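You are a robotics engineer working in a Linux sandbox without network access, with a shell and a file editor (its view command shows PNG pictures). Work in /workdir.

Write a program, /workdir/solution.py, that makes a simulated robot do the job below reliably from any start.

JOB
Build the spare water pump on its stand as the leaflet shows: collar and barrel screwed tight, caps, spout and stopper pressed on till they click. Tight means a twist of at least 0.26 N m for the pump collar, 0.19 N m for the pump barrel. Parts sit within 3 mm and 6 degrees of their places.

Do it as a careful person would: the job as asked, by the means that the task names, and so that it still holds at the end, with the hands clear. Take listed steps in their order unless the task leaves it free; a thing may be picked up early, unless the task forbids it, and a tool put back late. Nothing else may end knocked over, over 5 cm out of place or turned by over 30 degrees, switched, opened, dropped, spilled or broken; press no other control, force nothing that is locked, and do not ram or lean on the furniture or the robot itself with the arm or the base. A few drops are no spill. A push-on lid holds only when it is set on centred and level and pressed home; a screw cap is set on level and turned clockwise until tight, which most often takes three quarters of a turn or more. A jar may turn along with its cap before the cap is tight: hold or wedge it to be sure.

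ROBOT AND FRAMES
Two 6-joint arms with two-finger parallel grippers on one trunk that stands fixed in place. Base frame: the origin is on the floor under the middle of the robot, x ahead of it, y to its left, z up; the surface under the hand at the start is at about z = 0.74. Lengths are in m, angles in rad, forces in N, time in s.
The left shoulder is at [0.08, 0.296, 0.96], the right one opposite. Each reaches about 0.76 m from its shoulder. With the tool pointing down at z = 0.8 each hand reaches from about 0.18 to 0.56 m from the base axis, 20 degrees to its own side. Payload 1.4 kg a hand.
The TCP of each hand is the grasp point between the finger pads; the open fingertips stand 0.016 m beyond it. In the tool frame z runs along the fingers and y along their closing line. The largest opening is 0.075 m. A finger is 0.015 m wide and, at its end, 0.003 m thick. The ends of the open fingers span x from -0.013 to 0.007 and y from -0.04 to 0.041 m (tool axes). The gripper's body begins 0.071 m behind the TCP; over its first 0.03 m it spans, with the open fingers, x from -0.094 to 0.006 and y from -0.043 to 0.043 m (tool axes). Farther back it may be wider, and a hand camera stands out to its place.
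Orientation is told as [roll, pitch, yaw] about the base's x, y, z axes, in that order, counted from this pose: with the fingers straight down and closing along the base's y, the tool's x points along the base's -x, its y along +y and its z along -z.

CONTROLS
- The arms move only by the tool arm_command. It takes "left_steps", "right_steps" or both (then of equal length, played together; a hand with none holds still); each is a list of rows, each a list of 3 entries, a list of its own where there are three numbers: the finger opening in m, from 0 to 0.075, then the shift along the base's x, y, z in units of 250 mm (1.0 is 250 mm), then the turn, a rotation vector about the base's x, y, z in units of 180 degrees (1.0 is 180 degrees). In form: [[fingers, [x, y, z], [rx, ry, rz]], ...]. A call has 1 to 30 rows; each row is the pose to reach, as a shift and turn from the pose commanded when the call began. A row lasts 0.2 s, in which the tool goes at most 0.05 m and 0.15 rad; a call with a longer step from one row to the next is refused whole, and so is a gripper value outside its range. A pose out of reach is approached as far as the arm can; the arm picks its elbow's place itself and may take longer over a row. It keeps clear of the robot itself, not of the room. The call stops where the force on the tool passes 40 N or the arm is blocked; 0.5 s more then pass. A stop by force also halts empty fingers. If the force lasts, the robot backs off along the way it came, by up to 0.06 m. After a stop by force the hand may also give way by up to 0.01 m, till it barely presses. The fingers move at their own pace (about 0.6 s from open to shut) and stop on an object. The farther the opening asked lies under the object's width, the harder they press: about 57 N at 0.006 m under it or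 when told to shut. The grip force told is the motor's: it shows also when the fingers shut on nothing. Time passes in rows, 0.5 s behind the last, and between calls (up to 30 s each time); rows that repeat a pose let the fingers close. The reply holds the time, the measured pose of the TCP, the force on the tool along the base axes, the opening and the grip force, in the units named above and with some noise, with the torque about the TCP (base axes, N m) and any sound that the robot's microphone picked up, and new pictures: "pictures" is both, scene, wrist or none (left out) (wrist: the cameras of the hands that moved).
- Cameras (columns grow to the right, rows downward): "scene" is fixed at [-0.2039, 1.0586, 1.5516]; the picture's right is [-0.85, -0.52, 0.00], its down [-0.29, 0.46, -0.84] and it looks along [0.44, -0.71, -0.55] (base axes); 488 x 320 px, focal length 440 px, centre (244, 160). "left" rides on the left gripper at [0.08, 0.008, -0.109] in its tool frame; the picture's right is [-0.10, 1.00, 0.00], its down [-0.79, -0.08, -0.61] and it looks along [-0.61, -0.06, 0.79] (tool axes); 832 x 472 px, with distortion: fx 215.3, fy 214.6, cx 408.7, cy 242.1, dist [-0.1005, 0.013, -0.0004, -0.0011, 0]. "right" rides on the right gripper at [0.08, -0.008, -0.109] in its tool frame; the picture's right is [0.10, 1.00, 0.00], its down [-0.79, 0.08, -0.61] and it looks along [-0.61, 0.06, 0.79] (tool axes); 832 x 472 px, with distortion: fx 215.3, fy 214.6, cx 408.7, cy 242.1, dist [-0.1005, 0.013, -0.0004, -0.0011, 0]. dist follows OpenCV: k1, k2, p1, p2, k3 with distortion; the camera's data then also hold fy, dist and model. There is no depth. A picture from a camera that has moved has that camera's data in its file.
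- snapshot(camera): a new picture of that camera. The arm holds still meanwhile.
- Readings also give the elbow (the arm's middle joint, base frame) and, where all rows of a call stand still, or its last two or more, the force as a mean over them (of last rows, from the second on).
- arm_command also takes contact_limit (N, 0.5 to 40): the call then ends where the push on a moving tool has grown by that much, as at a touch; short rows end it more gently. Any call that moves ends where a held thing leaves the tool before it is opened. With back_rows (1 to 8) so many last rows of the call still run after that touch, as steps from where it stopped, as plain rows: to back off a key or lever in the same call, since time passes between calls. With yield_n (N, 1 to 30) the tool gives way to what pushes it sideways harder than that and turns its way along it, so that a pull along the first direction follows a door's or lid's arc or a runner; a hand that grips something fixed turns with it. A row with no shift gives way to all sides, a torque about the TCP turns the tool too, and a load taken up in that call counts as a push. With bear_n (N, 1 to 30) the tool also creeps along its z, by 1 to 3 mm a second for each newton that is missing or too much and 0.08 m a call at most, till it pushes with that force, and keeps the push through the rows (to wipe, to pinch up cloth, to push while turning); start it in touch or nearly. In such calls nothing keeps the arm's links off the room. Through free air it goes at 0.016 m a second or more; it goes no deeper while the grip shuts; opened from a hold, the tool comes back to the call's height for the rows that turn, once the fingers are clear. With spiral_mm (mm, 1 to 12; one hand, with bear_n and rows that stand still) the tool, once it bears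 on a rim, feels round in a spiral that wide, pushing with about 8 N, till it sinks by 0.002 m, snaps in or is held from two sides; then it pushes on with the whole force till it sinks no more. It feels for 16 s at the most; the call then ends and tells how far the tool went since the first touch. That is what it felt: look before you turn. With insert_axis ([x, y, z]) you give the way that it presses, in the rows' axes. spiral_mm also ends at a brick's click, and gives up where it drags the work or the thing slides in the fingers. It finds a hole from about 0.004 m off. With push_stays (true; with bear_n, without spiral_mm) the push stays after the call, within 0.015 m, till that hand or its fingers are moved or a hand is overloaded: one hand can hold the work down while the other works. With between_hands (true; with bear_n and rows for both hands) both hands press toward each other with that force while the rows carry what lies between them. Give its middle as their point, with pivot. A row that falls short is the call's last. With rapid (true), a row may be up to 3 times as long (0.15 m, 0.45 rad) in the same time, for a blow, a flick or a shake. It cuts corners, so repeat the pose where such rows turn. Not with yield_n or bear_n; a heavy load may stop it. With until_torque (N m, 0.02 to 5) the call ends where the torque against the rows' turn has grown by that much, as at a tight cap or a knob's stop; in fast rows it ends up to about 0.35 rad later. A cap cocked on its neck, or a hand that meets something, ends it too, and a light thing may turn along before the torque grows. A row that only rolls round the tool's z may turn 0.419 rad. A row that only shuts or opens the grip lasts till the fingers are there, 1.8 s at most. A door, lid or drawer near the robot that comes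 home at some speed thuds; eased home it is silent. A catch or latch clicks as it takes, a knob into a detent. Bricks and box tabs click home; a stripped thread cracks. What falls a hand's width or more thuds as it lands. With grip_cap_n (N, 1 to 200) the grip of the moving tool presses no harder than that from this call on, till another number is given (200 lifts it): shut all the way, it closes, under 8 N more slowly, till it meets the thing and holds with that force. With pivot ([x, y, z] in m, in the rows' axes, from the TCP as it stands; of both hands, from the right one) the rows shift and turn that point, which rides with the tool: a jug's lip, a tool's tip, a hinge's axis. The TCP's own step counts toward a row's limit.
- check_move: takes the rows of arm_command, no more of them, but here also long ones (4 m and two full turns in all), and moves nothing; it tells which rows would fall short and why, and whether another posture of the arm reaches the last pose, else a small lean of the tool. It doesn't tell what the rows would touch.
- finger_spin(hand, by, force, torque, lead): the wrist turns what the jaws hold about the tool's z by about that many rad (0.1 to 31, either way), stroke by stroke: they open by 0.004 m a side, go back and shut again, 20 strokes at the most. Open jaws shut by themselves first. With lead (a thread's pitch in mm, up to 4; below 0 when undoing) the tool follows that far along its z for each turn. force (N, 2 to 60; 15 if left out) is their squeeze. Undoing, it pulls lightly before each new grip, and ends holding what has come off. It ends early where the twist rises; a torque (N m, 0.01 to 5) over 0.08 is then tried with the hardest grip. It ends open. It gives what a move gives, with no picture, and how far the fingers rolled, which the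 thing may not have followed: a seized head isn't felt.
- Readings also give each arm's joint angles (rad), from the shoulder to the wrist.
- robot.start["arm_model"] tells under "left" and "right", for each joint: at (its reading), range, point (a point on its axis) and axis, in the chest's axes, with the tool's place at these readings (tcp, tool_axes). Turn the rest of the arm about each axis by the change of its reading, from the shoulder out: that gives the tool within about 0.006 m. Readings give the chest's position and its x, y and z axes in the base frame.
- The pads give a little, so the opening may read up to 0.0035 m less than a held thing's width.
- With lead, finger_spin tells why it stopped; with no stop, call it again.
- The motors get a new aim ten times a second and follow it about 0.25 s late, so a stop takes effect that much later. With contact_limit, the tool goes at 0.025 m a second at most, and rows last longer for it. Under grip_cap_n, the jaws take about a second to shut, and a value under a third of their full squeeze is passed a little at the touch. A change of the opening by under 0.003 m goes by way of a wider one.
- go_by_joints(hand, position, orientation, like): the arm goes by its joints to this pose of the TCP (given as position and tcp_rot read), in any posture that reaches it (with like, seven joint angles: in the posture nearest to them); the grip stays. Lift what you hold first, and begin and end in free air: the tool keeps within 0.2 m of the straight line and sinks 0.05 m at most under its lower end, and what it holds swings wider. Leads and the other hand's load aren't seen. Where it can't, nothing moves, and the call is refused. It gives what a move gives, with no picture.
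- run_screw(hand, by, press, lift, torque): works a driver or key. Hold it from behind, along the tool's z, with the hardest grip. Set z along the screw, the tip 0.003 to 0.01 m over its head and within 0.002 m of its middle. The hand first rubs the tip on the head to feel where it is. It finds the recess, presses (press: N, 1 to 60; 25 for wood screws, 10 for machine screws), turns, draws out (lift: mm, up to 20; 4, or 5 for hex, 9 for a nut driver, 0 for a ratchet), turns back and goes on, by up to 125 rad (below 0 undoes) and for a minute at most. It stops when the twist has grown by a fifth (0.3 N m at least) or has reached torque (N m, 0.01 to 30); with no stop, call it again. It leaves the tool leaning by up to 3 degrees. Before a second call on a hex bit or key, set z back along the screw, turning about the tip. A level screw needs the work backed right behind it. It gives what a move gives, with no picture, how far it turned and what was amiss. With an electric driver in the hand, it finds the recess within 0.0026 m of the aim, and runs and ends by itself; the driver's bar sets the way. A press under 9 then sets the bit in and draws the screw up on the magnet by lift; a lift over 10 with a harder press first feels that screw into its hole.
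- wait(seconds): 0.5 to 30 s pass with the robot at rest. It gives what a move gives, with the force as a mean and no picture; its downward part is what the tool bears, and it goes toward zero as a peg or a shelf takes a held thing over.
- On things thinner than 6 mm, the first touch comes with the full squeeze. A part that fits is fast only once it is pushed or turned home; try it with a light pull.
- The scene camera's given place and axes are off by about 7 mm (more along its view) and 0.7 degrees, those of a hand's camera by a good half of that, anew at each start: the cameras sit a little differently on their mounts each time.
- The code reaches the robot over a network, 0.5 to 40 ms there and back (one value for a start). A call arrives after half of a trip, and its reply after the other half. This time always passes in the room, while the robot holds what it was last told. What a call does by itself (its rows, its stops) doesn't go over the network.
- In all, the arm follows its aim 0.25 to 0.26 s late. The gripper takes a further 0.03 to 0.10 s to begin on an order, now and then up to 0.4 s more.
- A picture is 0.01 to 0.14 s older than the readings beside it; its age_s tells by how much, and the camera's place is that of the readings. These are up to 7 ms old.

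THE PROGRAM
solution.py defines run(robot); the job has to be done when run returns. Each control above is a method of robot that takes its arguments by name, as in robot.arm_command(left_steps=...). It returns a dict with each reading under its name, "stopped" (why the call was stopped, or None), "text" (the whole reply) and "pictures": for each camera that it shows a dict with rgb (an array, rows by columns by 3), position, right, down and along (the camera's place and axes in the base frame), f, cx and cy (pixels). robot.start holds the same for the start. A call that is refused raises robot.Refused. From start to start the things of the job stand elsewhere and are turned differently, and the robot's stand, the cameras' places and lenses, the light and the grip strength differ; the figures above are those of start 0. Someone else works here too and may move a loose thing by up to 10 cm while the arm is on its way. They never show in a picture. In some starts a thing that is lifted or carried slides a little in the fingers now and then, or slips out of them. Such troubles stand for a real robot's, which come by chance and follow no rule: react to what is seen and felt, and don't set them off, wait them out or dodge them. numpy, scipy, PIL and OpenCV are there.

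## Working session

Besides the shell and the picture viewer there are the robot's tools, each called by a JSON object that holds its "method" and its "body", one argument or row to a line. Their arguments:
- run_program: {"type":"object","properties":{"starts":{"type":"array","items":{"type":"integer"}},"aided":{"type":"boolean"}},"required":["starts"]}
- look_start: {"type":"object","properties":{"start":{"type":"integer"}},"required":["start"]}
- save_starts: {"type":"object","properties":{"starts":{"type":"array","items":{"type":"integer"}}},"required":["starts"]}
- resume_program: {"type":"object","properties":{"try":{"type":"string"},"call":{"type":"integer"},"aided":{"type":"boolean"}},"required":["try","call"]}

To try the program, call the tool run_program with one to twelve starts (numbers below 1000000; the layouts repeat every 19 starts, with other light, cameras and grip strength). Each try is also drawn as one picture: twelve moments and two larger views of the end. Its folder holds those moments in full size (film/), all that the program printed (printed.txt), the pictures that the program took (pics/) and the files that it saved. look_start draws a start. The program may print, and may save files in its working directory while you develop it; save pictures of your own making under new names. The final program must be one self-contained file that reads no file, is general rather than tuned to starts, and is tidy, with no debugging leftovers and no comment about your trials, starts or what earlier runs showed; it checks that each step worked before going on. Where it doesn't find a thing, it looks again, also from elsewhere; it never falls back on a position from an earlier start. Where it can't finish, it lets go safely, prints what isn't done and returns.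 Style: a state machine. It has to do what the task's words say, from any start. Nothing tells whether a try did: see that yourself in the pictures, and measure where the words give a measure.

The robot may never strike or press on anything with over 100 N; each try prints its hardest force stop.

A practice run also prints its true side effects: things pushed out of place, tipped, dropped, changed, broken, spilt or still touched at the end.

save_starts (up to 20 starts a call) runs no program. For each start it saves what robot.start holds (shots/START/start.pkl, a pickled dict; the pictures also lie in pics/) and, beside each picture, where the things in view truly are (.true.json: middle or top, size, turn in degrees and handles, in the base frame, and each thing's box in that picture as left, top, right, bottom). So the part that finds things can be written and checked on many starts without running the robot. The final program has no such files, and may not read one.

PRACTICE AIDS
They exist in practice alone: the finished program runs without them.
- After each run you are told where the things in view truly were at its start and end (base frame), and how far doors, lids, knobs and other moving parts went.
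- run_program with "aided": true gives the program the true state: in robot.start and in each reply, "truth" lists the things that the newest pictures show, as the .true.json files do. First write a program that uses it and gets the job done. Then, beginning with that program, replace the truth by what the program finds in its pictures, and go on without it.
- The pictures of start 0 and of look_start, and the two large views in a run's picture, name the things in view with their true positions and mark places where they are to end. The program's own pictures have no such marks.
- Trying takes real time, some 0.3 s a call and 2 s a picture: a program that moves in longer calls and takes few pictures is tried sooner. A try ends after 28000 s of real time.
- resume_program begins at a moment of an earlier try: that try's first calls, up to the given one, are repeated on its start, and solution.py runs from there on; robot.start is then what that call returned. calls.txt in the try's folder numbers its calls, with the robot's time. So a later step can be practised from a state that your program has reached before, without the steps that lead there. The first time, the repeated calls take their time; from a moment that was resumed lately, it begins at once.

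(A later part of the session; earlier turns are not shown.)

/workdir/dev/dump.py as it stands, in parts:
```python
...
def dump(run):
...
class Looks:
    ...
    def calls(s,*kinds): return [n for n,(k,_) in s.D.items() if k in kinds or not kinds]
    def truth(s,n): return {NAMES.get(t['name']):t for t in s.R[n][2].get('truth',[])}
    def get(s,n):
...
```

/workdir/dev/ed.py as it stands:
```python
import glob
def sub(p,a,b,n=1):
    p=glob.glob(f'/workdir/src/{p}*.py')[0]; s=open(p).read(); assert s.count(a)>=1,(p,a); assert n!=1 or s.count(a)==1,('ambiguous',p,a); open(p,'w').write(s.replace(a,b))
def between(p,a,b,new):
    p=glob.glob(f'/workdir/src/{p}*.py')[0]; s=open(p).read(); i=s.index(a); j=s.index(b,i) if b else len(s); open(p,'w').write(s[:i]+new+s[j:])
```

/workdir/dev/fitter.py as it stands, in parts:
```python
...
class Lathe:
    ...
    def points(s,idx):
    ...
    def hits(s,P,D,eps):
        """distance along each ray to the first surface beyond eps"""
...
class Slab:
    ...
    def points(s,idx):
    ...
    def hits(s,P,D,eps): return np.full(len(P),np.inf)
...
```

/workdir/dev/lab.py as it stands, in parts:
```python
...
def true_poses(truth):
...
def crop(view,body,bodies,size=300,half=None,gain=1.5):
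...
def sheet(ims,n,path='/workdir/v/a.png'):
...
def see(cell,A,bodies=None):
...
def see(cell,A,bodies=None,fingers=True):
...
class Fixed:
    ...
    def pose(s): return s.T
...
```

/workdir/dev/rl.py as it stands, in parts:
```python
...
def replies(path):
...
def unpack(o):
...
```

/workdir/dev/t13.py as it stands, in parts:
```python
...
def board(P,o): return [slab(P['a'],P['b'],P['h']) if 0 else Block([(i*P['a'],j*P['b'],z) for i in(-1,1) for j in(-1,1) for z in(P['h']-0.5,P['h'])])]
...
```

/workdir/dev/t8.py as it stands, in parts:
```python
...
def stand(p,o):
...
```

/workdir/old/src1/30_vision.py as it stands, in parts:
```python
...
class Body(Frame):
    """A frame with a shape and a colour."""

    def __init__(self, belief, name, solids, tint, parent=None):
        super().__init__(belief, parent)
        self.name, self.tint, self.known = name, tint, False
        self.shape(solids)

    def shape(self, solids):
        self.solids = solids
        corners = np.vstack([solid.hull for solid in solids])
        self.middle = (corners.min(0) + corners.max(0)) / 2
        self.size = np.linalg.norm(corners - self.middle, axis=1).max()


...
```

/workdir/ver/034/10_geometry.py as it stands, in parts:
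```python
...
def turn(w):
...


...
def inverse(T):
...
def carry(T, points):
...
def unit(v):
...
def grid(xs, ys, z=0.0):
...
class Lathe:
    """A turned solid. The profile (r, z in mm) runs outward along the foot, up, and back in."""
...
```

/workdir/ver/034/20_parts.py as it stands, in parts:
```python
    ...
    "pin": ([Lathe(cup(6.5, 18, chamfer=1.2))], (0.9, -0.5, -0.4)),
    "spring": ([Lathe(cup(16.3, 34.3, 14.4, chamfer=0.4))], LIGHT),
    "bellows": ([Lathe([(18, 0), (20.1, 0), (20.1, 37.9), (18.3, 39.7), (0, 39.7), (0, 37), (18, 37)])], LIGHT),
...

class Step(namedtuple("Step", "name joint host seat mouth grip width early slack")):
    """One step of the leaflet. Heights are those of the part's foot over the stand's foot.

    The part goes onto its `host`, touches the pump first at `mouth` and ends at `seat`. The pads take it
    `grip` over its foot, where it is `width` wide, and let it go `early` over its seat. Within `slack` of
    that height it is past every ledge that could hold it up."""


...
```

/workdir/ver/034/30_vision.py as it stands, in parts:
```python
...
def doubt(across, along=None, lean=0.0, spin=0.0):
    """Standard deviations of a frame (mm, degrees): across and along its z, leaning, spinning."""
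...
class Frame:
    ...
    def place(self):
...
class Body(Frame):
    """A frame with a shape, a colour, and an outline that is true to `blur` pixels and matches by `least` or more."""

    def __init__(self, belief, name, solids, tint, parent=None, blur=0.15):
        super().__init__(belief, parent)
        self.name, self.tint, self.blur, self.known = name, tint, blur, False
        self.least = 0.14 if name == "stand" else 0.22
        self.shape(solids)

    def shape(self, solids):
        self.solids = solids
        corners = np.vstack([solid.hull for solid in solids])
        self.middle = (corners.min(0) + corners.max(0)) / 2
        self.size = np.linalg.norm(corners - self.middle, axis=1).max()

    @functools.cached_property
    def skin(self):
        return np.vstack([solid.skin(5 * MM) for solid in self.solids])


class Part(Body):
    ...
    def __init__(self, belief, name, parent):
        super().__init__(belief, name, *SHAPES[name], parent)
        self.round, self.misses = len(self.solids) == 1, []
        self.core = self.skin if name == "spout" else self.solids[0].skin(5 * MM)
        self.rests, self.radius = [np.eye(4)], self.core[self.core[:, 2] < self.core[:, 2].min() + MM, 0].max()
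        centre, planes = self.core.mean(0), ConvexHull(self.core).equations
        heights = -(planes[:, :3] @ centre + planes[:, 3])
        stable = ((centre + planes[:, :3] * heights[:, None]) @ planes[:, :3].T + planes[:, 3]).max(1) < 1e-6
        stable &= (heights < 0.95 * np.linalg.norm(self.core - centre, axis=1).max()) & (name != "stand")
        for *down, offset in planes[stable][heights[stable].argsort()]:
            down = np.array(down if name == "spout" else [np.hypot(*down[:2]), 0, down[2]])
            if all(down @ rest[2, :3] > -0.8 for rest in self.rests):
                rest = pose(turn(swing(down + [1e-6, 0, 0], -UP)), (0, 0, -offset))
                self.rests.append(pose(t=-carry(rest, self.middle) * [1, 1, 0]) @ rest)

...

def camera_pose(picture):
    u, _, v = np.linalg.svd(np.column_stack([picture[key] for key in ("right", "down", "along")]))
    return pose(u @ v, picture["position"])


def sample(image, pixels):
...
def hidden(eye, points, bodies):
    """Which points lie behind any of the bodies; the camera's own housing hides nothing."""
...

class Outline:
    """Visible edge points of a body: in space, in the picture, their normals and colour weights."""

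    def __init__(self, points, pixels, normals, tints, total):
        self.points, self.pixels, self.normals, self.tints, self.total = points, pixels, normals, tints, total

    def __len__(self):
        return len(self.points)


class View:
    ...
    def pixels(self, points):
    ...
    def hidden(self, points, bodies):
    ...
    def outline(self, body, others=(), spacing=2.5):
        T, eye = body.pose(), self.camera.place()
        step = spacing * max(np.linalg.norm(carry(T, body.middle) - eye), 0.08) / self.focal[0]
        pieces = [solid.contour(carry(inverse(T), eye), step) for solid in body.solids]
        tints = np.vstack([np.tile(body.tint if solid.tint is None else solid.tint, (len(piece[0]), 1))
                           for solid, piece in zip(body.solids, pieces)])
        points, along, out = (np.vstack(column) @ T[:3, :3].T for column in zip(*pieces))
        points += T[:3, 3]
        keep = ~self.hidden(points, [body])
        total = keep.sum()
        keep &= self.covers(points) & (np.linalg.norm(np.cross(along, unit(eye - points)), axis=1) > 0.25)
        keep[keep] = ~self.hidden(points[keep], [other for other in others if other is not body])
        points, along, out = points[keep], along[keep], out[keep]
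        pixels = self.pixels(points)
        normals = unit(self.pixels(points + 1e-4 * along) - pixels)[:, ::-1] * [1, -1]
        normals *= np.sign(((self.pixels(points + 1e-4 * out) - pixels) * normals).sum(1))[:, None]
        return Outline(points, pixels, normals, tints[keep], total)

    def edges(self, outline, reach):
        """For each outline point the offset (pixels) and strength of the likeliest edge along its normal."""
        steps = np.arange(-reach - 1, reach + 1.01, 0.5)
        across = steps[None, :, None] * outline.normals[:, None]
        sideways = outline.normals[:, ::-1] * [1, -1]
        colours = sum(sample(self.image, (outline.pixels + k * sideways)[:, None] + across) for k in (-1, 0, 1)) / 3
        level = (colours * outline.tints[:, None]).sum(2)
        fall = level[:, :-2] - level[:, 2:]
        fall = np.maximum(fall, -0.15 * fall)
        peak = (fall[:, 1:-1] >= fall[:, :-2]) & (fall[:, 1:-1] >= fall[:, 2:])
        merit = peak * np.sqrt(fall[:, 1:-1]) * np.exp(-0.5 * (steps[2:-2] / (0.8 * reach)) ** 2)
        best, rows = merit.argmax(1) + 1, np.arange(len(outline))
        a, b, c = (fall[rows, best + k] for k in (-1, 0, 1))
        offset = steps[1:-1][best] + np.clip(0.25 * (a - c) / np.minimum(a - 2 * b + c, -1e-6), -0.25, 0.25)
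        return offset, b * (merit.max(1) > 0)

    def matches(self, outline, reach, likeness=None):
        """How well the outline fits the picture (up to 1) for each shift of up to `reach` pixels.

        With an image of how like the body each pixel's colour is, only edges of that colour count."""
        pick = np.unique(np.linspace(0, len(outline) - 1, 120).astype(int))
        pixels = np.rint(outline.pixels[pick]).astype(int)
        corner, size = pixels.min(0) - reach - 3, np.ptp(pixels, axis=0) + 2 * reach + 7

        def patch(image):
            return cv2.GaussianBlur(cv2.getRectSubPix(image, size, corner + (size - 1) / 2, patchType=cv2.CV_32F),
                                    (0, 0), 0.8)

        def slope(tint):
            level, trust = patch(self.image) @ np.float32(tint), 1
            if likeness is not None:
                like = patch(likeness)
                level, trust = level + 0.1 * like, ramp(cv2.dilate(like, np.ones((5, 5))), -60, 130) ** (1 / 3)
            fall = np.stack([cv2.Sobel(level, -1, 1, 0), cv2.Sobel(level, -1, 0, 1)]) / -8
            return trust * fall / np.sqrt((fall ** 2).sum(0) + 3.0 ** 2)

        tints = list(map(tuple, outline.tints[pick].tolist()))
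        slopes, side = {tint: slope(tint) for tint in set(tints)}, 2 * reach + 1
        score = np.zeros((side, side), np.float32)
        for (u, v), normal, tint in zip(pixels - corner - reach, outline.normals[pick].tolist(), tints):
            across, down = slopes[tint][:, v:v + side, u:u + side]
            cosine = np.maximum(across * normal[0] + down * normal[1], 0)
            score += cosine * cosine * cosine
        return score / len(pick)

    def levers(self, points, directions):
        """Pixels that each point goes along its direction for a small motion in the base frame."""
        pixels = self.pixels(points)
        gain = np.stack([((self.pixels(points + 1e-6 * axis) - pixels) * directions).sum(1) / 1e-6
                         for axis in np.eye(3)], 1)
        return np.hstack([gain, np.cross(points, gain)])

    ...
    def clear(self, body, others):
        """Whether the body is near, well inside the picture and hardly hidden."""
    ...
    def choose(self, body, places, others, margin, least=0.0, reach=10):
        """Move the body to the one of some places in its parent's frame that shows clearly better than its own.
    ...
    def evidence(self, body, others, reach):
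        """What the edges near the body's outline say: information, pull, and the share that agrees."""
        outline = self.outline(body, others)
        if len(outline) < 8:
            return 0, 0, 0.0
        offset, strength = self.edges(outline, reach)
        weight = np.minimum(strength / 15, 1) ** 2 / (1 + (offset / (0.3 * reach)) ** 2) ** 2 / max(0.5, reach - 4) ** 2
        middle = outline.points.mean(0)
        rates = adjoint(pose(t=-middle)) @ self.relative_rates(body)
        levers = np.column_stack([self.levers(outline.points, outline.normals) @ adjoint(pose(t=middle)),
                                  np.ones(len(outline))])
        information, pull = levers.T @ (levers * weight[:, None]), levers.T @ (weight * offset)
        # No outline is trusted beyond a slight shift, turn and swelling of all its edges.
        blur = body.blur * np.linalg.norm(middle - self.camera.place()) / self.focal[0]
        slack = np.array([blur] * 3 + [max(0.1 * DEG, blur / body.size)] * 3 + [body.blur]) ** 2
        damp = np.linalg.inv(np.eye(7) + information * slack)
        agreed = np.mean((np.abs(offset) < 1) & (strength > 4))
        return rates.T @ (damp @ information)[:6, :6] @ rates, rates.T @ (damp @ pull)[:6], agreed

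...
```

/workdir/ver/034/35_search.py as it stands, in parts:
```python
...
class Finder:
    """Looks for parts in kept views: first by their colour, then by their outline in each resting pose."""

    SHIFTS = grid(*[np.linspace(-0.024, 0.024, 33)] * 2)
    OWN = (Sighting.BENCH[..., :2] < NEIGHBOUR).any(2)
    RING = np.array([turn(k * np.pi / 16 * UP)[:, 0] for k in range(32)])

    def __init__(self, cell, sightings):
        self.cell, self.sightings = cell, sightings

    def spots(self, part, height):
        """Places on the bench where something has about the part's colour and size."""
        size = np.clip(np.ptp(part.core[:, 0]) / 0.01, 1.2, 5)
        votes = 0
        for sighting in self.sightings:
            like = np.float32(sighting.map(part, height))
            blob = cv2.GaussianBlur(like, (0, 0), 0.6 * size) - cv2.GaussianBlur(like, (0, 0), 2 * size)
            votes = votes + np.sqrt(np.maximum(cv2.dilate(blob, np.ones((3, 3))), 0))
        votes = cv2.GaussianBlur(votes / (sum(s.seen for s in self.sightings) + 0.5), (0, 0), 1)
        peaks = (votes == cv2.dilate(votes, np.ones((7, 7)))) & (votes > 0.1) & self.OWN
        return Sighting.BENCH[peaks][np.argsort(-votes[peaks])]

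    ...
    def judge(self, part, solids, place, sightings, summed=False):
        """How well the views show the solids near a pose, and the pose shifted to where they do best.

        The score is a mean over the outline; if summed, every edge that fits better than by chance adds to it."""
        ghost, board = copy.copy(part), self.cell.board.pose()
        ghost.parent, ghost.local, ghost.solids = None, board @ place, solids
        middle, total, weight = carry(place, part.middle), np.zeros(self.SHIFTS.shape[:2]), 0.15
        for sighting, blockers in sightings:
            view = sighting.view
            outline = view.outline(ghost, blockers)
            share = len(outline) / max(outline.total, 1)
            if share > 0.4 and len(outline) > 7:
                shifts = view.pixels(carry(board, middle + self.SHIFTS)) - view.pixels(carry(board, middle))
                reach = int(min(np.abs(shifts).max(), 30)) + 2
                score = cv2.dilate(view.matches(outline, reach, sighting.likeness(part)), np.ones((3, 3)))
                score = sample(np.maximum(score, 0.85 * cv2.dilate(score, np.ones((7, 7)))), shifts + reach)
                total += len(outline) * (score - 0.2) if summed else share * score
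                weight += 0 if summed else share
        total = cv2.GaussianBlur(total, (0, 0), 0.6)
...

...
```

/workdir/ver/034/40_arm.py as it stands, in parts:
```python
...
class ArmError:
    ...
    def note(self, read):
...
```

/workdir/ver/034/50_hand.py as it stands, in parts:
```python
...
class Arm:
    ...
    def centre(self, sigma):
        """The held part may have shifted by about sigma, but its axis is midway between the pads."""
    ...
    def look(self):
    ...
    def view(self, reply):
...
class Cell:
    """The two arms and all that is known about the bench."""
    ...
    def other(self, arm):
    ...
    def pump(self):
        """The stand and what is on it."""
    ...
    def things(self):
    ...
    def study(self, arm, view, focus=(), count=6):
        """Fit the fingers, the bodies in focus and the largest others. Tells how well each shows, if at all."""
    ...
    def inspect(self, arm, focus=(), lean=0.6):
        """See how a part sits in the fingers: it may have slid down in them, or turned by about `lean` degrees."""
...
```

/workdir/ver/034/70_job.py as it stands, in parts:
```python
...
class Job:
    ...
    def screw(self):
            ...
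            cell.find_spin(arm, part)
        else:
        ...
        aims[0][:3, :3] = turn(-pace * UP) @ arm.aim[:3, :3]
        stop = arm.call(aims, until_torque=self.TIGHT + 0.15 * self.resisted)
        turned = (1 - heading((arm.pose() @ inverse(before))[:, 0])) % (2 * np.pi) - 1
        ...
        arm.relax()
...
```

```bash
cd /workdir/dev; cat replay.py rl.py; sed -n 1,30p lab.py; ls /workdir/ck | grep looks; df -h /workdir | tail -1
```

```text
import os,sys,glob,pickle,time
from lab import *
import lab
from rl import replies,unpack
class Stop(BaseException): pass
class Player:
    class Refused(Exception): pass
    def __init__(s,run,stop):
        s.R=replies(run); s.n=0; s.stop=stop; s.start=s.R[0] or None
        f=glob.glob(f'/workdir/runs/{run}/start.pkl')
        s.start=unpack(pickle.load(open(f[0],'rb'))) if f else load_start(int(run.split('start')[1]))
    def __getattr__(s,name):
        def f(**kw):
            s.n+=1
            if s.n>s.stop or s.n>=len(s.R): raise Stop
            assert s.R[s.n][0]==name,(s.n,name,s.R[s.n][0])
            return unpack(s.R[s.n][2])
        return f
def version(v):
    G={'__name__':'v'}
    for f in sorted(glob.glob(f'/workdir/ver/{v}/*.py' if v else '/workdir/src/*.py')): exec(compile(open(f).read(),f,'exec'),G)
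    return G
def rep(run,stop,hook=None,v='run'):
    G=version(run[:3] if v=='run' else v); P=Player(run,stop); job=G['Job'](P); job.G=G
    if hook: hook(job,P)
    try: job.run()
    except Stop: pass
    return job,P
def truth(P,n,*names):
    for k in range(n,0,-1):
        t=[(NAMES[t['name']],t['centre'],t['foot_top_z'][0],t['yaw'],t.get('tilt')) for t in P.R[k][2].get('truth',[]) if NAMES.get(t['name']) in names]
        if t: return k,t
from lab import *
def replies(path):
    f=open(glob.glob(f'/workdir/runs/{path}/replies.pkl')[0],'rb'); out=[None]
    while True:
        try: out.append(pickle.load(f))
        except EOFError: return out
def tr(o,*names): return {NAMES[t['name']]:(t['centre'][:2],t['foot_top_z'][0],t['yaw'],t.get('tilt')) for t in o.get('truth',[]) if NAMES.get(t['name']) in names}
def unpack(o):
    o=dict(o); o['pictures']={c:{a:(cv2.imdecode(b,1) if a=='rgb' else b) for a,b in p.items()} for c,p in (o.get('pictures') or {}).items()}; return o
import glob,pickle,sys,time
for _f in sorted(glob.glob('/workdir/src/*.py')): exec(compile(open(_f).read(),_f,'exec'))
np.set_printoptions(precision=4,suppress=True,linewidth=200)
NAMES={'pump stand':'stand','neck seal':'seal','dip tube':'tube','valve pin':'pin','coil spring':'spring','pump bellows':'bellows','pump plunger':'plunger','pump collar':'collar','valve cap':'valve cap','pump barrel':'barrel','push cap':'push cap','vent stopper':'stopper','pump board':'board','pump spout':'spout'}
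def true_poses(truth):
    OFF={'collar':shift(0,0.0016,0),'spout':shift(0,0.0343,0)}
    return {NAMES[t['name']]:pose(turn([0,0,t['yaw']*DEG]),[*t['centre'][:2],t['foot_top_z'][0]])@OFF.get(NAMES[t['name']],np.eye(4)) for t in truth if t['name'] in NAMES}
class Fake:
    def __init__(s,start): s.start=start
def load_start(n): return pickle.load(open(f'/workdir/shots/{n}/start.pkl','rb'))
def draw(view,bodies,others=None,scale=3,gain=1.5,box=None):
    im=np.clip(view.image*gain,0,255).astype(np.uint8)
    O=[view.outline(b,others or bodies) for b in bodies]
    if box is None: box=(0,0,im.shape[1],im.shape[0])
    x0,y0,x1,y1=map(int,box)
    im=cv2.warpAffine(im,np.array([[scale,0,(0.5-x0)*scale-0.5],[0,scale,(0.5-y0)*scale-0.5]],float),(int((x1-x0)*scale),int((y1-y0)*scale)),flags=cv2.INTER_CUBIC)
    for o in O:
        for p in o.pixels:
            q=((p-[x0,y0]+0.5)*scale-0.5)
            cv2.circle(im,(int(q[0]*16),int(q[1]*16)),12,(255,0,255),-1,cv2.LINE_AA,4)
    return im
def crop(view,body,bodies,size=300,half=None,gain=1.5):
    c=carry(body.pose(),body.middle);p=view.pixels(c);half=int(half or 1.15*body.size*view.focal[0]/np.linalg.norm(c-view.camera.place())+4)
    p=np.rint(p)
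    return cv2.resize(draw(view,bodies,scale=size/2/half,box=(p[0]-half,p[1]-half,p[0]+half,p[1]+half),gain=gain),(size,size))
def sheet(ims,n,path='/workdir/v/a.png'):
    ims=list(ims)
    while len(ims)%n: ims.append(ims[0]*0)
    cv2.imwrite(path,np.vstack([np.hstack(ims[i:i+n]) for i in range(0,len(ims),n)])[...,::-1])
def see(cell,A,bodies=None):
looks_033_start20.pkl
looks_033_start23.pkl
looks_033_start24.pkl
looks_033_start26.pkl
looks_033_start27.pkl
looks_033_start28.pkl
looks_033_start30.pkl
looks_033_start32.pkl
looks_033_start33.pkl
looks_033_start35.pkl
looks_033_start36.pkl
looks_033_start37.pkl
looks_034_start39.pkl
looks_034_start40.pkl
looks_034_start41.pkl
looks_034_start47.pkl
looks_034_start52.pkl
/dev/vda        252G  8.5G   73G  11% /
```

```bash
cd /workdir/dev; diff -rq ../src ../ver/034; ps aux | grep dump.py | head -3; ls ../ck | grep 034
cat > e37.py <<'E'
from ed import *
sub('30','''    """Visible edge points of a body: in space, in the picture, their normals and colour weights."""

    def __init__(self, points, pixels, normals, tints, total):
        self.points, self.pixels, self.normals, self.tints, self.total = points, pixels, normals, tints, total
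''','''    """Visible edge points of a body, of a `total` that it shows when nothing hides it.

    Each has a pixel, a normal, colour weights, and a weight for an edge of the `reverse` contrast."""

    def __init__(self, points, pixels, normals, tints, reverse, total):
        self.points, self.pixels, self.normals = points, pixels, normals
        self.tints, self.reverse, self.total = tints, reverse, total
''')
sub('30','''        return Outline(points, pixels, normals, tints[keep], total)
''','''        backdrop = [other for other in others if other.name == "leaflet" and body.name in STEPS and body.tint == LIGHT]
        reverse = np.where(self.hidden(points + 0.6 * unit(points - eye), backdrop), REV[0], REV[1] if body.name in STEPS and body.tint == LIGHT and not hasattr(body.parent, "name") else 0.15)
        return Outline(points, pixels, normals, tints[keep], reverse, total)
''')
sub('30','fall = np.maximum(fall, -0.15 * fall)','fall = np.maximum(fall, -outline.reverse[:, None] * fall)')
sub('30','''        for (u, v), normal, tint in zip(pixels - corner - reach, outline.normals[pick].tolist(), tints):
            across, down = slopes[tint][:, v:v + side, u:u + side]
            cosine = np.maximum(across * normal[0] + down * normal[1], 0)
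''','''        for (u, v), normal, tint, reverse in zip(pixels - corner - reach, outline.normals[pick].tolist(), tints,
                                                 outline.reverse[pick].tolist()):
            across, down = slopes[tint][:, v:v + side, u:u + side]
            cosine = across * normal[0] + down * normal[1]
            cosine = np.maximum(cosine, -reverse * cosine)
''')
sub('30','class Outline:','REV = [0.9, 0.15]\n\n\nclass Outline:')
sub('35','''        votes = 0
        for sighting in self.sightings:''','''        votes = np.zeros(self.OWN.shape)
        for sighting in self.sightings:''')
E
python e37.py
cat > t61.py <<'E'
from dump import *
import lab
def fits(run):
    """first fit attempts: (name, gate call, last see call)"""
    n=0; name=None; out=[]; seen=set()
    for l in open(f'/workdir/runs/{run}/tap.txt'):
        if l[0].isdigit(): n=int(l.split()[0]); continue
        w=l.split()
        if w[1]=='STATE': name=' '.join(w[3:]) if w[2]=='fit' else None; sees=[]
        if name and w[1]=='see': sees.append(n)
        if name and w[1]=='glide' and sees: out.append((name,sees[0],sees[-1])); name=None
    return out
def slid(cell,arm,view,reach):
    part=arm.held; down=-arm.pose()[2,:3]*[1,0,1]
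    return view.choose(part,[pose(t=s*MM*down)@part.local for s in (4,8,12)],cell.things()+cell.own(),0.12,0.3,reach=reach)
def play(L,name,n0,n1,V):
    cell,arm,a=L.get(n0); part=arm.held
    if not hasattr(cell,'platform'): cell.platform=Body(cell.belief,'platform',PLATFORM,DARK)
    lab.REV[:]=V.get('rev',(0.15,0.15))
    for k,b in V.get('blur',{}).items(): cell.parts[k].blur=b
    part.local=pose(t=V.get('slide',0)*MM*arm.pose()[2,:3]*[1,0,1])@part.local
    hosts=list(a[0]); hits=[]; lab.print=lambda *x: hits.append(1)
    try:
        cell.inspect(arm,hosts); first=True
        for n in range(n0+1,n1+1):
            nm,kw,r=L.R[n]
            if nm!='snapshot': cell.note(r); continue
            eye=cell.arms[kw['camera']=='right']; view=eye.view(cell.note(unpack(r)))
            if first and V.get('watch'):
                cell.study(eye,view,hosts,0)
                if slid(cell,arm,view,V['watch']): hits.append(2); arm.centre(doubt(1.2,2.5,2,1))
            first=False
            cell.see(eye,hosts+[part],view)
    except Setback as e: return (99,99,99),hits
    T={}
    for n in range(n0,n1+1): T.update(L.truth(n))
    if name not in T or 'stand' not in T: return None,hits
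    TP=true_poses([T[k] for k in (name,'stand','collar') if k in T])
    seat=TP['collar']@SOCKETS[name] if name in SOCKETS else TP['stand']
    t=np.r_[(TP[name]-seat)[:2,3],TP[name][2,3]-0.749-STEPS[name].seat]
    e=1000*((part.pose()-cell.seat(part))[:3,3]-t); X=arm.pose()[:3,:3]; f=unit(X[:,1]*[1,1,0]); x=np.cross(f,-UP); x*=np.sign(x@X[:,0])
    return (e@x,e@f,e[2]),hits
if __name__=='__main__':
    names=sys.argv[1].split(','); Vs=eval(sys.argv[2]); res={}
    for f in sorted(glob.glob('/workdir/ck/looks_%s*'%sys.argv[3])):
        run=f.split('looks_')[1][:-4]; L=Looks(run); done=set()
        for name,n0,n1 in fits(run):
            if name in names and name not in done and L.D.get(n0,[0])[0]=='inspect':
                done.add(name)
                for i,V in enumerate(Vs):
                    e,h=play(L,name,n0,n1,V)
                    if e: res.setdefault((name,i),[]).append((*e,run[-2:],h))
    for name in names:
        for i,V in enumerate(Vs):
            S=res.get((name,i),[]); A=np.array([r[:3] for r in S])
            print('%-9s v%d n%d'%(name,i,len(A)),'med',np.median(A,0).round(1),'rms %.2f'%np.sqrt((A[:,:2].clip(-4,4)**2).sum(1).mean()),'hits',sum(1 in r[4] for r in S),sum(2 in r[4] for r in S),' '.join('%s(%.0f,%.0f,%.0f)'%(r[3],*r[:3]) for r in S if np.hypot(*r[:2])>1.9 or abs(r[2])>3))
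E
(time python t61.py spring "[{},{'blur':{'spring':0.6}},{'blur':{'spring':1.2}},{'blur':{'spring':0.6},'rev':(0.9,0.15)},{'blur':{'spring':0.6},'rev':(0.9,0.8)}]" 03) 2>&1 | tail -12
```

```text
agent     9674  0.0  0.0   4320  2676 ?        S    07:38   0:00 grep dump.py
looks_034_start39.pkl
looks_034_start40.pkl
looks_034_start41.pkl
looks_034_start42.pkl
looks_034_start47.pkl
looks_034_start50.pkl
looks_034_start51.pkl
looks_034_start52.pkl
spring    v0 n20 med [-1.4  0.7 -0.7] rms 2.42 hits 1 0 24(-4,1,-4) 28(-2,0,-3) 33(-5,1,-1) 35(-2,0,-3) 36(-4,1,-3) 39(-1,2,-3) 40(-2,1,0) 41(-3,-0,-3) 47(3,1,7) 52(-6,1,-1)
spring    v1 n20 med [-1.5  0.6 -1.1] rms 2.41 hits 1 0 24(-4,1,-4) 28(-2,-0,-3) 32(-2,1,-1) 33(-5,1,-1) 35(-2,0,-3) 36(-4,1,-4) 39(-2,1,-3) 40(-2,2,-1) 41(-3,-0,-2) 47(2,1,7) 52(-6,1,-1)
spring    v2 n20 med [-1.4  0.6 -1.2] rms 2.36 hits 1 0 24(-3,0,-3) 28(-2,-0,-3) 32(-2,1,-1) 33(-4,1,-1) 35(-3,0,-3) 36(-4,1,-4) 39(-2,1,-3) 40(-2,2,-1) 41(-3,-0,-2) 47(2,1,8) 52(-6,0,-1)
spring    v3 n20 med [-1.5  0.6 -1.1] rms 2.36 hits 2 0 24(-3,1,-3) 28(-2,-0,-3) 33(-4,1,-1) 35(-2,0,-3) 36(-4,1,-4) 39(-2,1,-3) 40(-2,2,-1) 41(-3,-0,-2) 47(2,1,4) 52(-6,1,-1)
spring    v4 n20 med [-1.1  0.6 -0.7] rms 2.22 hits 2 0 24(-4,0,-3) 28(-2,-0,-2) 33(-4,1,-1) 35(-3,0,-3) 36(-4,1,-4) 40(-2,2,-1) 41(-2,-0,-1) 47(2,1,4) 52(-5,-0,-1)

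real	2m22.868s
user	2m16.780s
sys	0m2.429s
```

```bash
cd /workdir/dev; cat > t62.py <<'E'
from t61 import *
name=sys.argv[1]; ims=[]
for run in sys.argv[2:]:
    L=Looks(run); _,n0,n1=next(f for f in fits(run) if f[0]==name)
    g=Cell.see; got=[]
    def see(self,arm,focus=(),view=None):
        r=g(self,arm,focus,view); p=focus[-1]; got.append(crop(view,p,self.things()+self.own(),300,gain=1.2))
        print(run[-2:],arm.side[0],arm.held is p,'%.2f'%r.get(p,-1),(1000*carry(p.local,STEPS[name].grip*UP)).round(1),'p%.1f'%np.degrees(np.arcsin(-p.local[0,2])),(1000*(p.pose()-self.seat(p))[:3,3]).round(1)); return r
    Cell.see=see; print(play(L,name,n0,n1,{})); Cell.see=g
    ims+=(got+[got[0]*0]*4)[:4]
sheet(ims,4)
E
python t62.py spring 034_start52 033_start33 033_start24
```

```text
52 l True 0.47 [-5.   0.1 12.2] p34.6 [ 5.4  0.2 38.6]
52 r False 0.31 [-5.1  0.1 12.5] p34.6 [ 5.9 -0.2 38.8]
52 r False 0.39 [-5.2  0.1 12.5] p34.6 [ 0.1  1.2 29.8]
52 l True 0.42 [-5.2  0.1 12.4] p34.5 [-1.6  0.1 29.8]
52 r False 0.39 [-5.2  0.1 12.4] p34.5 [ 0.4  0.2 28.2]
52 l True 0.39 [-5.2  0.1 12.4] p34.5 [-0.1 -0.  28.5]
((np.float64(-6.216872414698849), np.float64(1.077437461552015), np.float64(-0.5337284843599244)), [])
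33 l True 0.46 [-1.  -0.1 15.1] p35.1 [ 5.9  0.5 36.4]
33 r False 0.21 [-1.  -0.1 15.1] p35.1 [ 6.   0.2 36.2]
33 r False 0.30 [-1.  -0.1 15.1] p35.1 [ 0.9 -0.8 27.7]
33 l True 0.45 [-1.1 -0.1 15.2] p35.0 [ 0.4 -1.1 28.2]
((np.float64(-4.5569142173010055), np.float64(0.7576422338482685), np.float64(-0.8334346760750788)), [1])
24 l True 0.39 [-3.1 -0.1 14.3] p11.4 [ 2.3  3.2 49.4]
24 r False 0.24 [-3.2 -0.1 14.5] p11.3 [ 3.2  2.5 48.7]
24 r False 0.24 [-3.2 -0.1 14.5] p11.3 [ 1.3  0.  29.7]
24 l True 0.38 [-3.2 -0.2 14.4] p11.4 [ 0.8 -0.2 30.1]
((np.float64(-3.9441003784140123), np.float64(0.6216984961266073), np.float64(-3.8708938764051295)), [])
```

View /workdir/v/a.png

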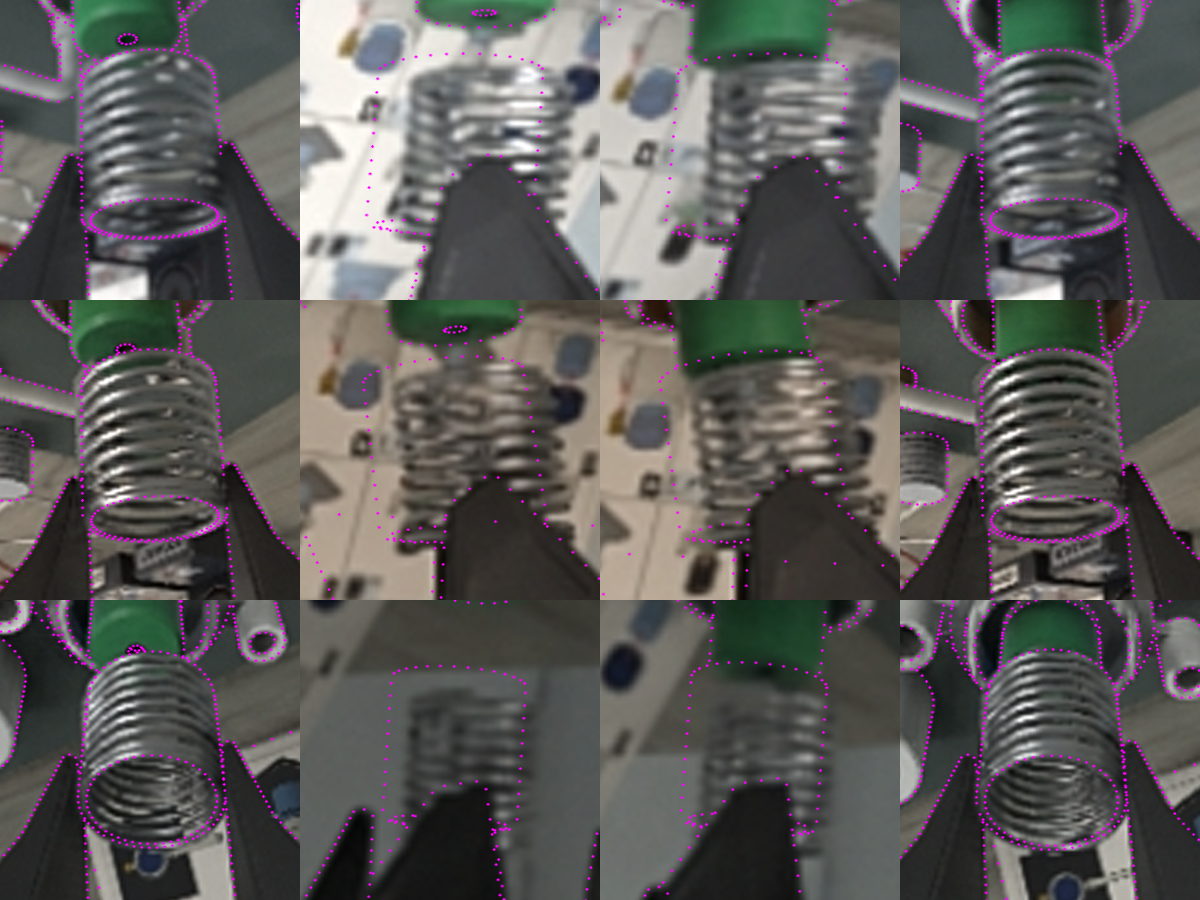

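```bash
cd /workdir/dev; python - <<'E'
s=open('t61.py').read()
s=s.replace("""    cell,arm,a=L.get(n0); part=arm.held
""","""    m=max(n for n in L.calls('inspect') if n<n0); a=L.get(n0)[2]; hn=[p.name for p in a[0]]
    cell,arm,_=L.get(m); part=arm.held; a=[[cell.parts[k] for k in hn]]
    if part.name!=name: return None,[]
    if 'solid' in V: part.shape([Lathe(cup(*V['solid']))])
""")
s=s.replace("""    part.local=pose(t=V.get('slide',0)*MM*arm.pose()[2,:3]*[1,0,1])@part.local
""","")
s=s.replace("""        cell.inspect(arm,hosts); first=True
        for n in range(n0+1,n1+1):
            nm,kw,r=L.R[n]
""","""        cell.inspect(arm); first=True
        for n in range(m+1,n1+1):
            nm,kw,r=L.R[n]
            if n==n0:
                part.local=pose(t=V.get('slide',0)*MM*arm.pose()[2,:3]*[1,0,1])@part.local
                cell.robot.snapshot=lambda camera: unpack(r); cell.inspect(arm,hosts); continue
""")
open('t61.py','w').write(s)
E
(python t61.py spring "[{},{'blur':{'spring':0.8}},{'blur':{'spring':2}}]" 03 > /tmp/a.txt 2>&1 &
python t61.py spring "[{'solid':(15.7,34,14.4,0,0.4)},{'solid':(15.7,33.4,14.4,0,0.8),'blur':{'spring':0.8}},{'solid':(15.7,34,14.4,0,0.4),'blur':{'spring':0.8},'rev':(0.9,0.15)}]" 03 > /tmp/b.txt 2>&1; wait); cat /tmp/a.txt /tmp/b.txt
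```

```text
spring    v0 n20 med [-1.4  0.7 -0.7] rms 2.42 hits 1 0 24(-4,1,-4) 28(-2,0,-3) 33(-5,1,-1) 35(-2,0,-3) 36(-4,1,-3) 39(-1,2,-3) 40(-2,1,0) 41(-3,-0,-3) 47(3,1,7) 52(-6,1,-1)
spring    v1 n20 med [-1.4  0.5 -0.9] rms 2.16 hits 1 0 24(-3,0,-4) 28(-2,-1,-3) 32(-2,0,-2) 33(-2,1,0) 35(-2,-0,-2) 36(-4,1,-4) 39(-2,1,-3) 40(-2,1,-1) 41(-2,-0,-2) 47(2,1,6) 52(-5,0,-1)
spring    v2 n20 med [-0.9  0.4 -0.4] rms 1.96 hits 1 0 24(-3,0,-3) 33(-3,0,-0) 36(-4,1,-3) 39(-2,1,-4) 40(-2,1,-1) 47(3,0,8) 52(-4,0,-0)
spring    v0 n20 med [-0.4  0.8  0.7] rms 2.25 hits 0 0 23(2,1,2) 24(-3,0,-3) 28(-3,-1,-5) 30(1,2,2) 32(-2,0,-3) 33(-2,1,1) 36(-2,1,-1) 42(3,1,4) 47(5,1,8) 52(-5,1,0)
spring    v1 n20 med [-0.5  0.5  0.2] rms 2.13 hits 0 0 24(-2,0,-2) 28(-2,-1,-4) 32(-2,0,-2) 36(-3,1,-2) 37(2,1,4) 39(-1,1,-3) 42(4,1,5) 47(5,1,10) 50(-2,-0,-3) 52(-3,-0,1)
spring    v2 n20 med [-0.6  0.5  0.3] rms 2.21 hits 1 0 23(2,0,3) 24(-2,0,-2) 28(-3,-1,-5) 32(-2,0,-3) 36(-3,1,-3) 37(2,1,4) 42(3,1,4) 47(4,1,7) 52(-4,0,0)
```

```bash
cd /workdir/dev; python - <<'E'
from ed import *
sub('30','''        # No outline is trusted beyond a slight shift, turn and swelling of all its edges.
        blur = body.blur * np.linalg.norm(middle - self.camera.place()) / self.focal[0]
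        slack = np.array([blur] * 3 + [max(0.1 * DEG, blur / body.size)] * 3 + [body.blur]) ** 2
        damp = np.linalg.inv(np.eye(7) + information * slack)
''','''        # No outline is trusted beyond a slight shift, turn, scaling and swelling of all its edges.
        sight = middle - self.camera.place()
        blur = body.blur * np.linalg.norm(sight) / self.focal[0]
        slack = np.diag([blur] * 3 + [max(0.1 * DEG, blur / body.size)] * 3 + [body.blur]) ** 2
        slack[:3, :3] += np.outer(sight, sight) * (SC.get(body.name, 0)) ** 2
        damp = np.linalg.inv(np.eye(7) + information @ slack)
''')
sub('30','REV = [0.9, 0.15]','SC = {}\nREV = [0.9, 0.15]')
s=open('t61.py').read()
s=s.replace("    lab.REV[:]","    lab.SC.clear(); lab.SC.update(V.get('sc',{}))\n    lab.REV[:]")
open('t61.py','w').write(s)
E
(python t61.py spring "[{'sc':{'spring':0.1}},{'sc':{'spring':0.1},'blur':{'spring':0.8}},{'sc':{'spring':0.1},'blur':{'spring':0.8},'rev':(0.9,0.15)}]" 03 > /tmp/a.txt 2>&1 &
python t61.py spring "[{'sc':{'spring':0.1},'solid':(16,34,14.4,0,0.4),'blur':{'spring':0.8},'rev':(0.9,0.8)},{'sc':{'spring':0.3},'blur':{'spring':1.5},'rev':(0.9,0.15)},{'sc':{'spring':0.1},'blur':{'spring':0.8},'rev':(0.9,0.15),'watch':3}]" 03 > /tmp/b.txt 2>&1; wait); cat /tmp/a.txt /tmp/b.txt
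```

```text
spring    v0 n20 med [-1.5  0.6 -0.6] rms 2.42 hits 1 0 28(-2,-0,-2) 33(-3,1,-0) 36(-3,1,-3) 37(-5,0,-4) 39(-2,2,-4) 40(-3,1,-4) 41(-4,-0,-3) 47(2,1,7) 52(-6,1,-0)
spring    v1 n20 med [-0.9  0.5  0. ] rms 2.10 hits 2 0 28(-2,-1,-3) 32(-3,0,-3) 33(-3,1,0) 36(-2,1,-1) 37(-4,1,-3) 41(-3,-0,-3) 52(-4,0,0)
spring    v2 n20 med [-0.7  0.5  0.1] rms 1.69 hits 1 0 28(-2,-1,-3) 36(-2,1,-1) 37(-4,1,-3) 41(-3,-0,-3)
spring    v0 n20 med [0.4 0.5 1. ] rms 1.01 hits 1 0 36(-2,1,-1)
spring    v1 n20 med [-0.7  0.4 -0.6] rms 1.84 hits 1 0 24(-3,0,-2) 28(-2,-1,-3) 32(-3,0,-3) 36(-2,1,-2) 37(-4,0,-2) 40(-4,1,-4)
spring    v2 n20 med [-0.5  0.5  0.3] rms 1.33 hits 1 0 28(-2,-1,-3) 32(-3,0,-3) 36(-2,1,-2)
```

```bash
cd /workdir/dev; (python t61.py spring "[{'sc':{'spring':0.1},'solid':(16,34,14.4,0,0.4),'blur':{'spring':0.8},'rev':(0.8,0.8)},{'sc':{'spring':0.1},'solid':(16,34,14.4,0,0.4),'blur':{'spring':0.8},'rev':(0.8,0.8),'slide':10},{'sc':{'spring':0.1},'solid':(16,34,14.4,0,0.4),'blur':{'spring':0.8},'rev':(0.8,0.8),'slide':10,'watch':3},{'sc':{'spring':0.1},'solid':(16,34,14.4,0,0.4),'blur':{'spring':0.8},'rev':(0.8,0.8),'watch':3}]" 03 > /tmp/a.txt 2>&1 &
python t61.py bellows,barrel "[{},{'rev':(0.8,0.8)}]" 03 > /tmp/b.txt 2>&1; wait); cat /tmp/a.txt /tmp/b.txt
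```

```text
spring    v0 n20 med [0.4 0.5 1. ] rms 1.01 hits 1 0 36(-2,1,-1)
spring    v1 n20 med [0.3 0.4 1.3] rms 1.41 hits 19 0 36(-2,1,-1) 41(-3,-0,11) 47(1,0,3) 50(-3,0,-4)
spring    v2 n20 med [0.2 0.4 1.4] rms 1.33 hits 19 0 41(-2,-0,12) 47(1,0,3) 50(-3,0,-4)
spring    v3 n20 med [0.4 0.5 1.1] rms 0.96 hits 1 0 47(1,0,3)
bellows   v0 n20 med [-0.7  0.   0.9] rms 1.21 hits 0 0 40(-3,-0,1) 47(-1,0,8) 52(-2,-1,1)
bellows   v1 n20 med [-0.9 -0.   0.7] rms 1.25 hits 0 0 20(-2,-0,-0) 51(-2,1,1) 52(-2,-1,1)
barrel    v0 n20 med [-0.3  0.   0.3] rms 0.93 hits 1 0 51(2,1,-0)
barrel    v1 n20 med [-0.1  0.   0.4] rms 0.86 hits 1 0 
```

```bash
cd /workdir/dev; (python t61.py tube,collar "[{},{'rev':(0.8,0.8)}]" 03 > /tmp/a.txt 2>&1 &
python t61.py spout "[{},{'rev':(0.8,0.8)}]" 03 > /tmp/b.txt 2>&1; python t61.py bellows "[{'rev':(0.8,0.8),'sc':{'bellows':0.04}},{'rev':(0.8,0.8),'sc':{'bellows':0.04},'slide':10}]" 03 >> /tmp/b.txt 2>&1; wait); cat /tmp/a.txt /tmp/b.txt
cat > t63.py <<'E'
from dump import *
# true stand motion per stroke
for run in sorted(glob.glob('/workdir/runs/03[34]_*')):
    run=run.split('/')[-1]; R=replies(run); last=None; out=[]; stroke=None
    for n,(nm,kw,r) in enumerate(R[1:],1):
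        if 'until_torque' in kw: stroke=(n,'T' if r['stopped'] else '-')
        for t in r.get('truth',[]) or []:
            if t['name']=='pump stand':
                if last and stroke:
                    d=1000*np.linalg.norm(np.subtract(t['centre'],last['centre'])); a=t['yaw']-last['yaw']
                    if d>1.5 or abs(a)>1: out.append('%d%s:%.0f/%.0f'%(*stroke,d,a))
                last=t; stroke=None
    print(run[-2:],*out)
E
python t63.py
```

```text
tube      v0 n20 med [0.2 0.3 1. ] rms 1.12 hits 0 0 33(-6,1,1)
tube      v1 n20 med [0.2 0.2 0.6] rms 1.11 hits 0 0 33(-6,1,1)
collar    v0 n20 med [0.  0.1 0.8] rms 0.90 hits 0 0 
collar    v1 n20 med [-0.1  0.1  0.8] rms 0.83 hits 0 0 
spout     v0 n19 med [0.1 0.5 0.2] rms 1.52 hits 0 0 27(1,2,1) 37(1,2,0) 50(-5,2,-1)
spout     v1 n19 med [0.2 0.5 0.2] rms 1.59 hits 0 0 30(-2,-0,-0) 37(1,2,1) 50(-6,2,-1)
bellows   v0 n20 med [-0.4  0.   1.2] rms 1.01 hits 0 0 30(-0,-1,3) 37(2,0,0)
bellows   v1 n20 med [ 0.1 -0.1  1.3] rms 0.98 hits 18 0 20(-2,-0,-0) 30(-0,-1,3) 37(1,0,8) 47(1,-0,14)
20
23
24
26
27 437T:2/-2
28
30
32
33
35
36
37
38
39
40
41 465T:9/-5
42
44
47
48
50 467T:3/-2
51
52
53 451T:2/-1
```

```bash
cd /workdir/dev; python - <<'E'
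from ed import *
between('30','SC = {}','class Outline:','')
sub('30','''    """Visible edge points of a body, of a `total` that it shows when nothing hides it.

    Each has a pixel, a normal, colour weights, and a weight for an edge of the `reverse` contrast."""

    def __init__(self, points, pixels, normals, tints, reverse, total):
        self.points, self.pixels, self.normals = points, pixels, normals
        self.tints, self.reverse, self.total = tints, reverse, total
''','''    """Visible edge points of a body, of a `total` that it shows when nothing hides it.

    Each has a pixel, a normal and colour weights; edges of the opposite contrast count by `reverse`."""

    def __init__(self, points, pixels, normals, tints, reverse, total):
        self.points, self.pixels, self.normals = points, pixels, normals
        self.tints, self.reverse, self.total = tints, reverse, total
''')
between('30','        backdrop = [other','        return Outline(points','''        aloft = body.tint == LIGHT and type(body.parent) is Frame    # then anything may be behind it
''')
sub('30','tints[keep], reverse, total)','tints[keep], 0.8 if aloft else 0.15, total)')
sub('30','-outline.reverse[:, None] * fall','-outline.reverse * fall')
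sub('30','''        for (u, v), normal, tint, reverse in zip(pixels - corner - reach, outline.normals[pick].tolist(), tints,
                                                 outline.reverse[pick].tolist()):
''','''        for (u, v), normal, tint in zip(pixels - corner - reach, outline.normals[pick].tolist(), tints):
''')
sub('30','-reverse * cosine','-outline.reverse * cosine')
sub('30','(SC.get(body.name, 0)) ** 2','body.scaling ** 2')
sub('30','''    """A frame with a shape, a colour, and an outline that is true to `blur` pixels and matches by `least` or more."""

    def __init__(self, belief, name, solids, tint, parent=None, blur=0.15):
        super().__init__(belief, parent)
        self.name, self.tint, self.blur, self.known = name, tint, blur, False
''','''    """A frame with a shape and a colour.

    Its outline is true to `blur` pixels and to a share `scaling` of its size, and matches by `least` or more."""

    def __init__(self, belief, name, solids, tint, parent=None, blur=0.15, scaling=0.0):
        super().__init__(belief, parent)
        self.name, self.tint, self.blur, self.scaling, self.known = name, tint, blur, scaling, False
''')
sub('30','super().__init__(belief, name, *SHAPES[name], parent)','super().__init__(belief, name, *SHAPES[name], parent, *RAGGED.get(name, ()))')
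sub('20','cup(16.3, 34.3, 14.4, chamfer=0.4)','cup(16, 34, 14.4, chamfer=0.4)')
sub('20','''

class Step(''','''RAGGED = {"spring": (0.8, 0.1), "bellows": (0.15, 0.04)}    # coils and folds have no sharp outline


class Step(''')
sub('30','''    def levers(self, points, directions):''','''    def drift(self, bodies, others):
        """The level shift at which some bodies together show clearly better than near their places, if there is one."""
        total, count = np.zeros(SHIFTS.shape[:2]), 0
        for body in bodies:
            outline = self.outline(body, others)
            if len(outline) > 12:
                middle = outline.points.mean(0)
                moves = self.pixels(middle + SHIFTS) - self.pixels(middle)
                reach = int(min(np.abs(moves).max(), 50)) + 2
                total += len(outline) * sample(cv2.dilate(self.matches(outline, reach), np.ones((3, 3))), moves + reach)
                count += len(outline)
        near = total[np.linalg.norm(SHIFTS, axis=2) < 3.2 * MM].max()
        self.dbg = (count, near / max(count, 1), total.max() / max(count, 1), SHIFTS[np.unravel_index(total.argmax(), total.shape)])
        if count > 60 and total.max() > near + 0.1 * count:
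            return SHIFTS[np.unravel_index(total.argmax(), total.shape)]
        return None

    def levers(self, points, directions):''')
sub('30','''def camera_pose(picture):''','''SHIFTS = grid(*[np.linspace(-0.024, 0.024, 33)] * 2)


def camera_pose(picture):''')
sub('35','''    SHIFTS = grid(*[np.linspace(-0.024, 0.024, 33)] * 2)
''','')
sub('35','self.SHIFTS','SHIFTS',0)
E
cat > t64.py <<'E'
from dump import *
def fix(cell):
    if not hasattr(cell,'platform'): cell.platform=Body(cell.belief,'platform',PLATFORM,DARK)
    for b in cell.belief.members:
        if isinstance(b,Body): b.scaling=0
if __name__=='__main__':
  res=[]
  for run in sys.argv[1:]:
    L=Looks(run)
    for n in L.calls():
        cell,arm,a=L.get(n); fix(cell); foc=a[0] if a else ()
        foc=list(foc) if isinstance(foc,(list,tuple)) else [foc]
        if not set(foc)&set(cell.pump()): continue
        view=arm.look(); B=cell.things()+cell.own(); t=time.time()
        view.drift(cell.pump(),B); d0=view.dbg; t=time.time()-t
        ang=n*2.4; inj=0.009*np.array([np.cos(ang),np.sin(ang),0])
        cell.stand.local=inverse(cell.board.pose())@pose(t=-inj)@cell.stand.pose()@pose(turn(4*DEG*UP))
        view.drift(cell.pump(),B); d1=view.dbg
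        res.append((run[-2:],n,L.D[n][0],len(cell.pump()),d0[0],d0[1],d0[2],1000*np.linalg.norm(d0[3]),d1[1],d1[2],1000*np.linalg.norm(d1[3]-inj),t))
  pickle.dump(res,open('/tmp/t64_%s.pkl'%sys.argv[1],'wb'))
E
rm -f /tmp/t64_*; (python t64.py 034_start41 034_start47 034_start39 033_start33 & python t64.py 034_start50 034_start52 033_start27 033_start24 ; wait)
python - <<'E'
import glob,pickle,numpy as np
R=sum((pickle.load(open(f,'rb')) for f in glob.glob('/tmp/t64_*')),[])
A=np.array([r[3:] for r in R]); print(len(A),'time',A[:,-1].mean())
for m in (0.03,0.05,0.07,0.1): print(m,'pos',(A[:,3]-A[:,2]>m).sum(),'inj found',((A[:,6]-A[:,5]>m)&(A[:,7]<4.5)).mean().round(2),'inj wrong',((A[:,6]-A[:,5]>m)&(A[:,7]>=4.5)).mean().round(2))
print(' '.join('%s/%d:%s%d n%d %.2f>%.2f@%.0f;'%(r[0],r[1],r[2][0],r[3],r[4],r[5],r[6],r[7]) for r in R if r[6]-r[5]>0.03 and not(r[0]=='41' and r[1]>540)))
E
```

```text
898 time 0.028270305928780402
0.03 pos 74 inj found 0.88 inj wrong 0.09
0.05 pos 74 inj found 0.86 inj wrong 0.09
0.07 pos 69 inj found 0.83 inj wrong 0.09
0.1 pos 68 inj found 0.78 inj wrong 0.08
50/489:i10 n379 0.58>0.64@5; 50/495:s10 n394 0.50>0.61@5; 50/568:s12 n422 0.53>0.59@3; 27/46:s1 n300 0.14>0.32@14; 27/59:s1 n251 0.22>0.38@5; 41/30:s1 n330 0.34>0.40@3; 41/42:s1 n209 0.29>0.38@9; 41/242:i4 n332 0.38>0.44@4; 41/469:f10 n475 0.21>0.48@10; 41/476:s10 n411 0.23>0.52@11; 41/487:i10 n352 0.28>0.48@12; 41/489:s10 n352 0.12>0.49@11; 41/492:s10 n335 0.11>0.45@12; 41/493:s10 n362 0.23>0.42@12; 41/507:i10 n352 0.28>0.46@12; 41/509:s10 n284 0.28>0.42@11; 41/512:s10 n258 0.24>0.36@11; 41/513:s10 n361 0.26>0.43@12; 41/527:i10 n351 0.27>0.46@12; 41/529:s10 n350 0.12>0.50@11; 41/532:s10 n334 0.10>0.45@11; 41/533:s10 n365 0.24>0.42@12; 41/537:s10 n337 0.11>0.46@12; 41/538:s10 n367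 0.24>0.43@12; 47/31:s1 n321 0.30>0.37@5; 33/59:s1 n238 0.38>0.52@11;
```

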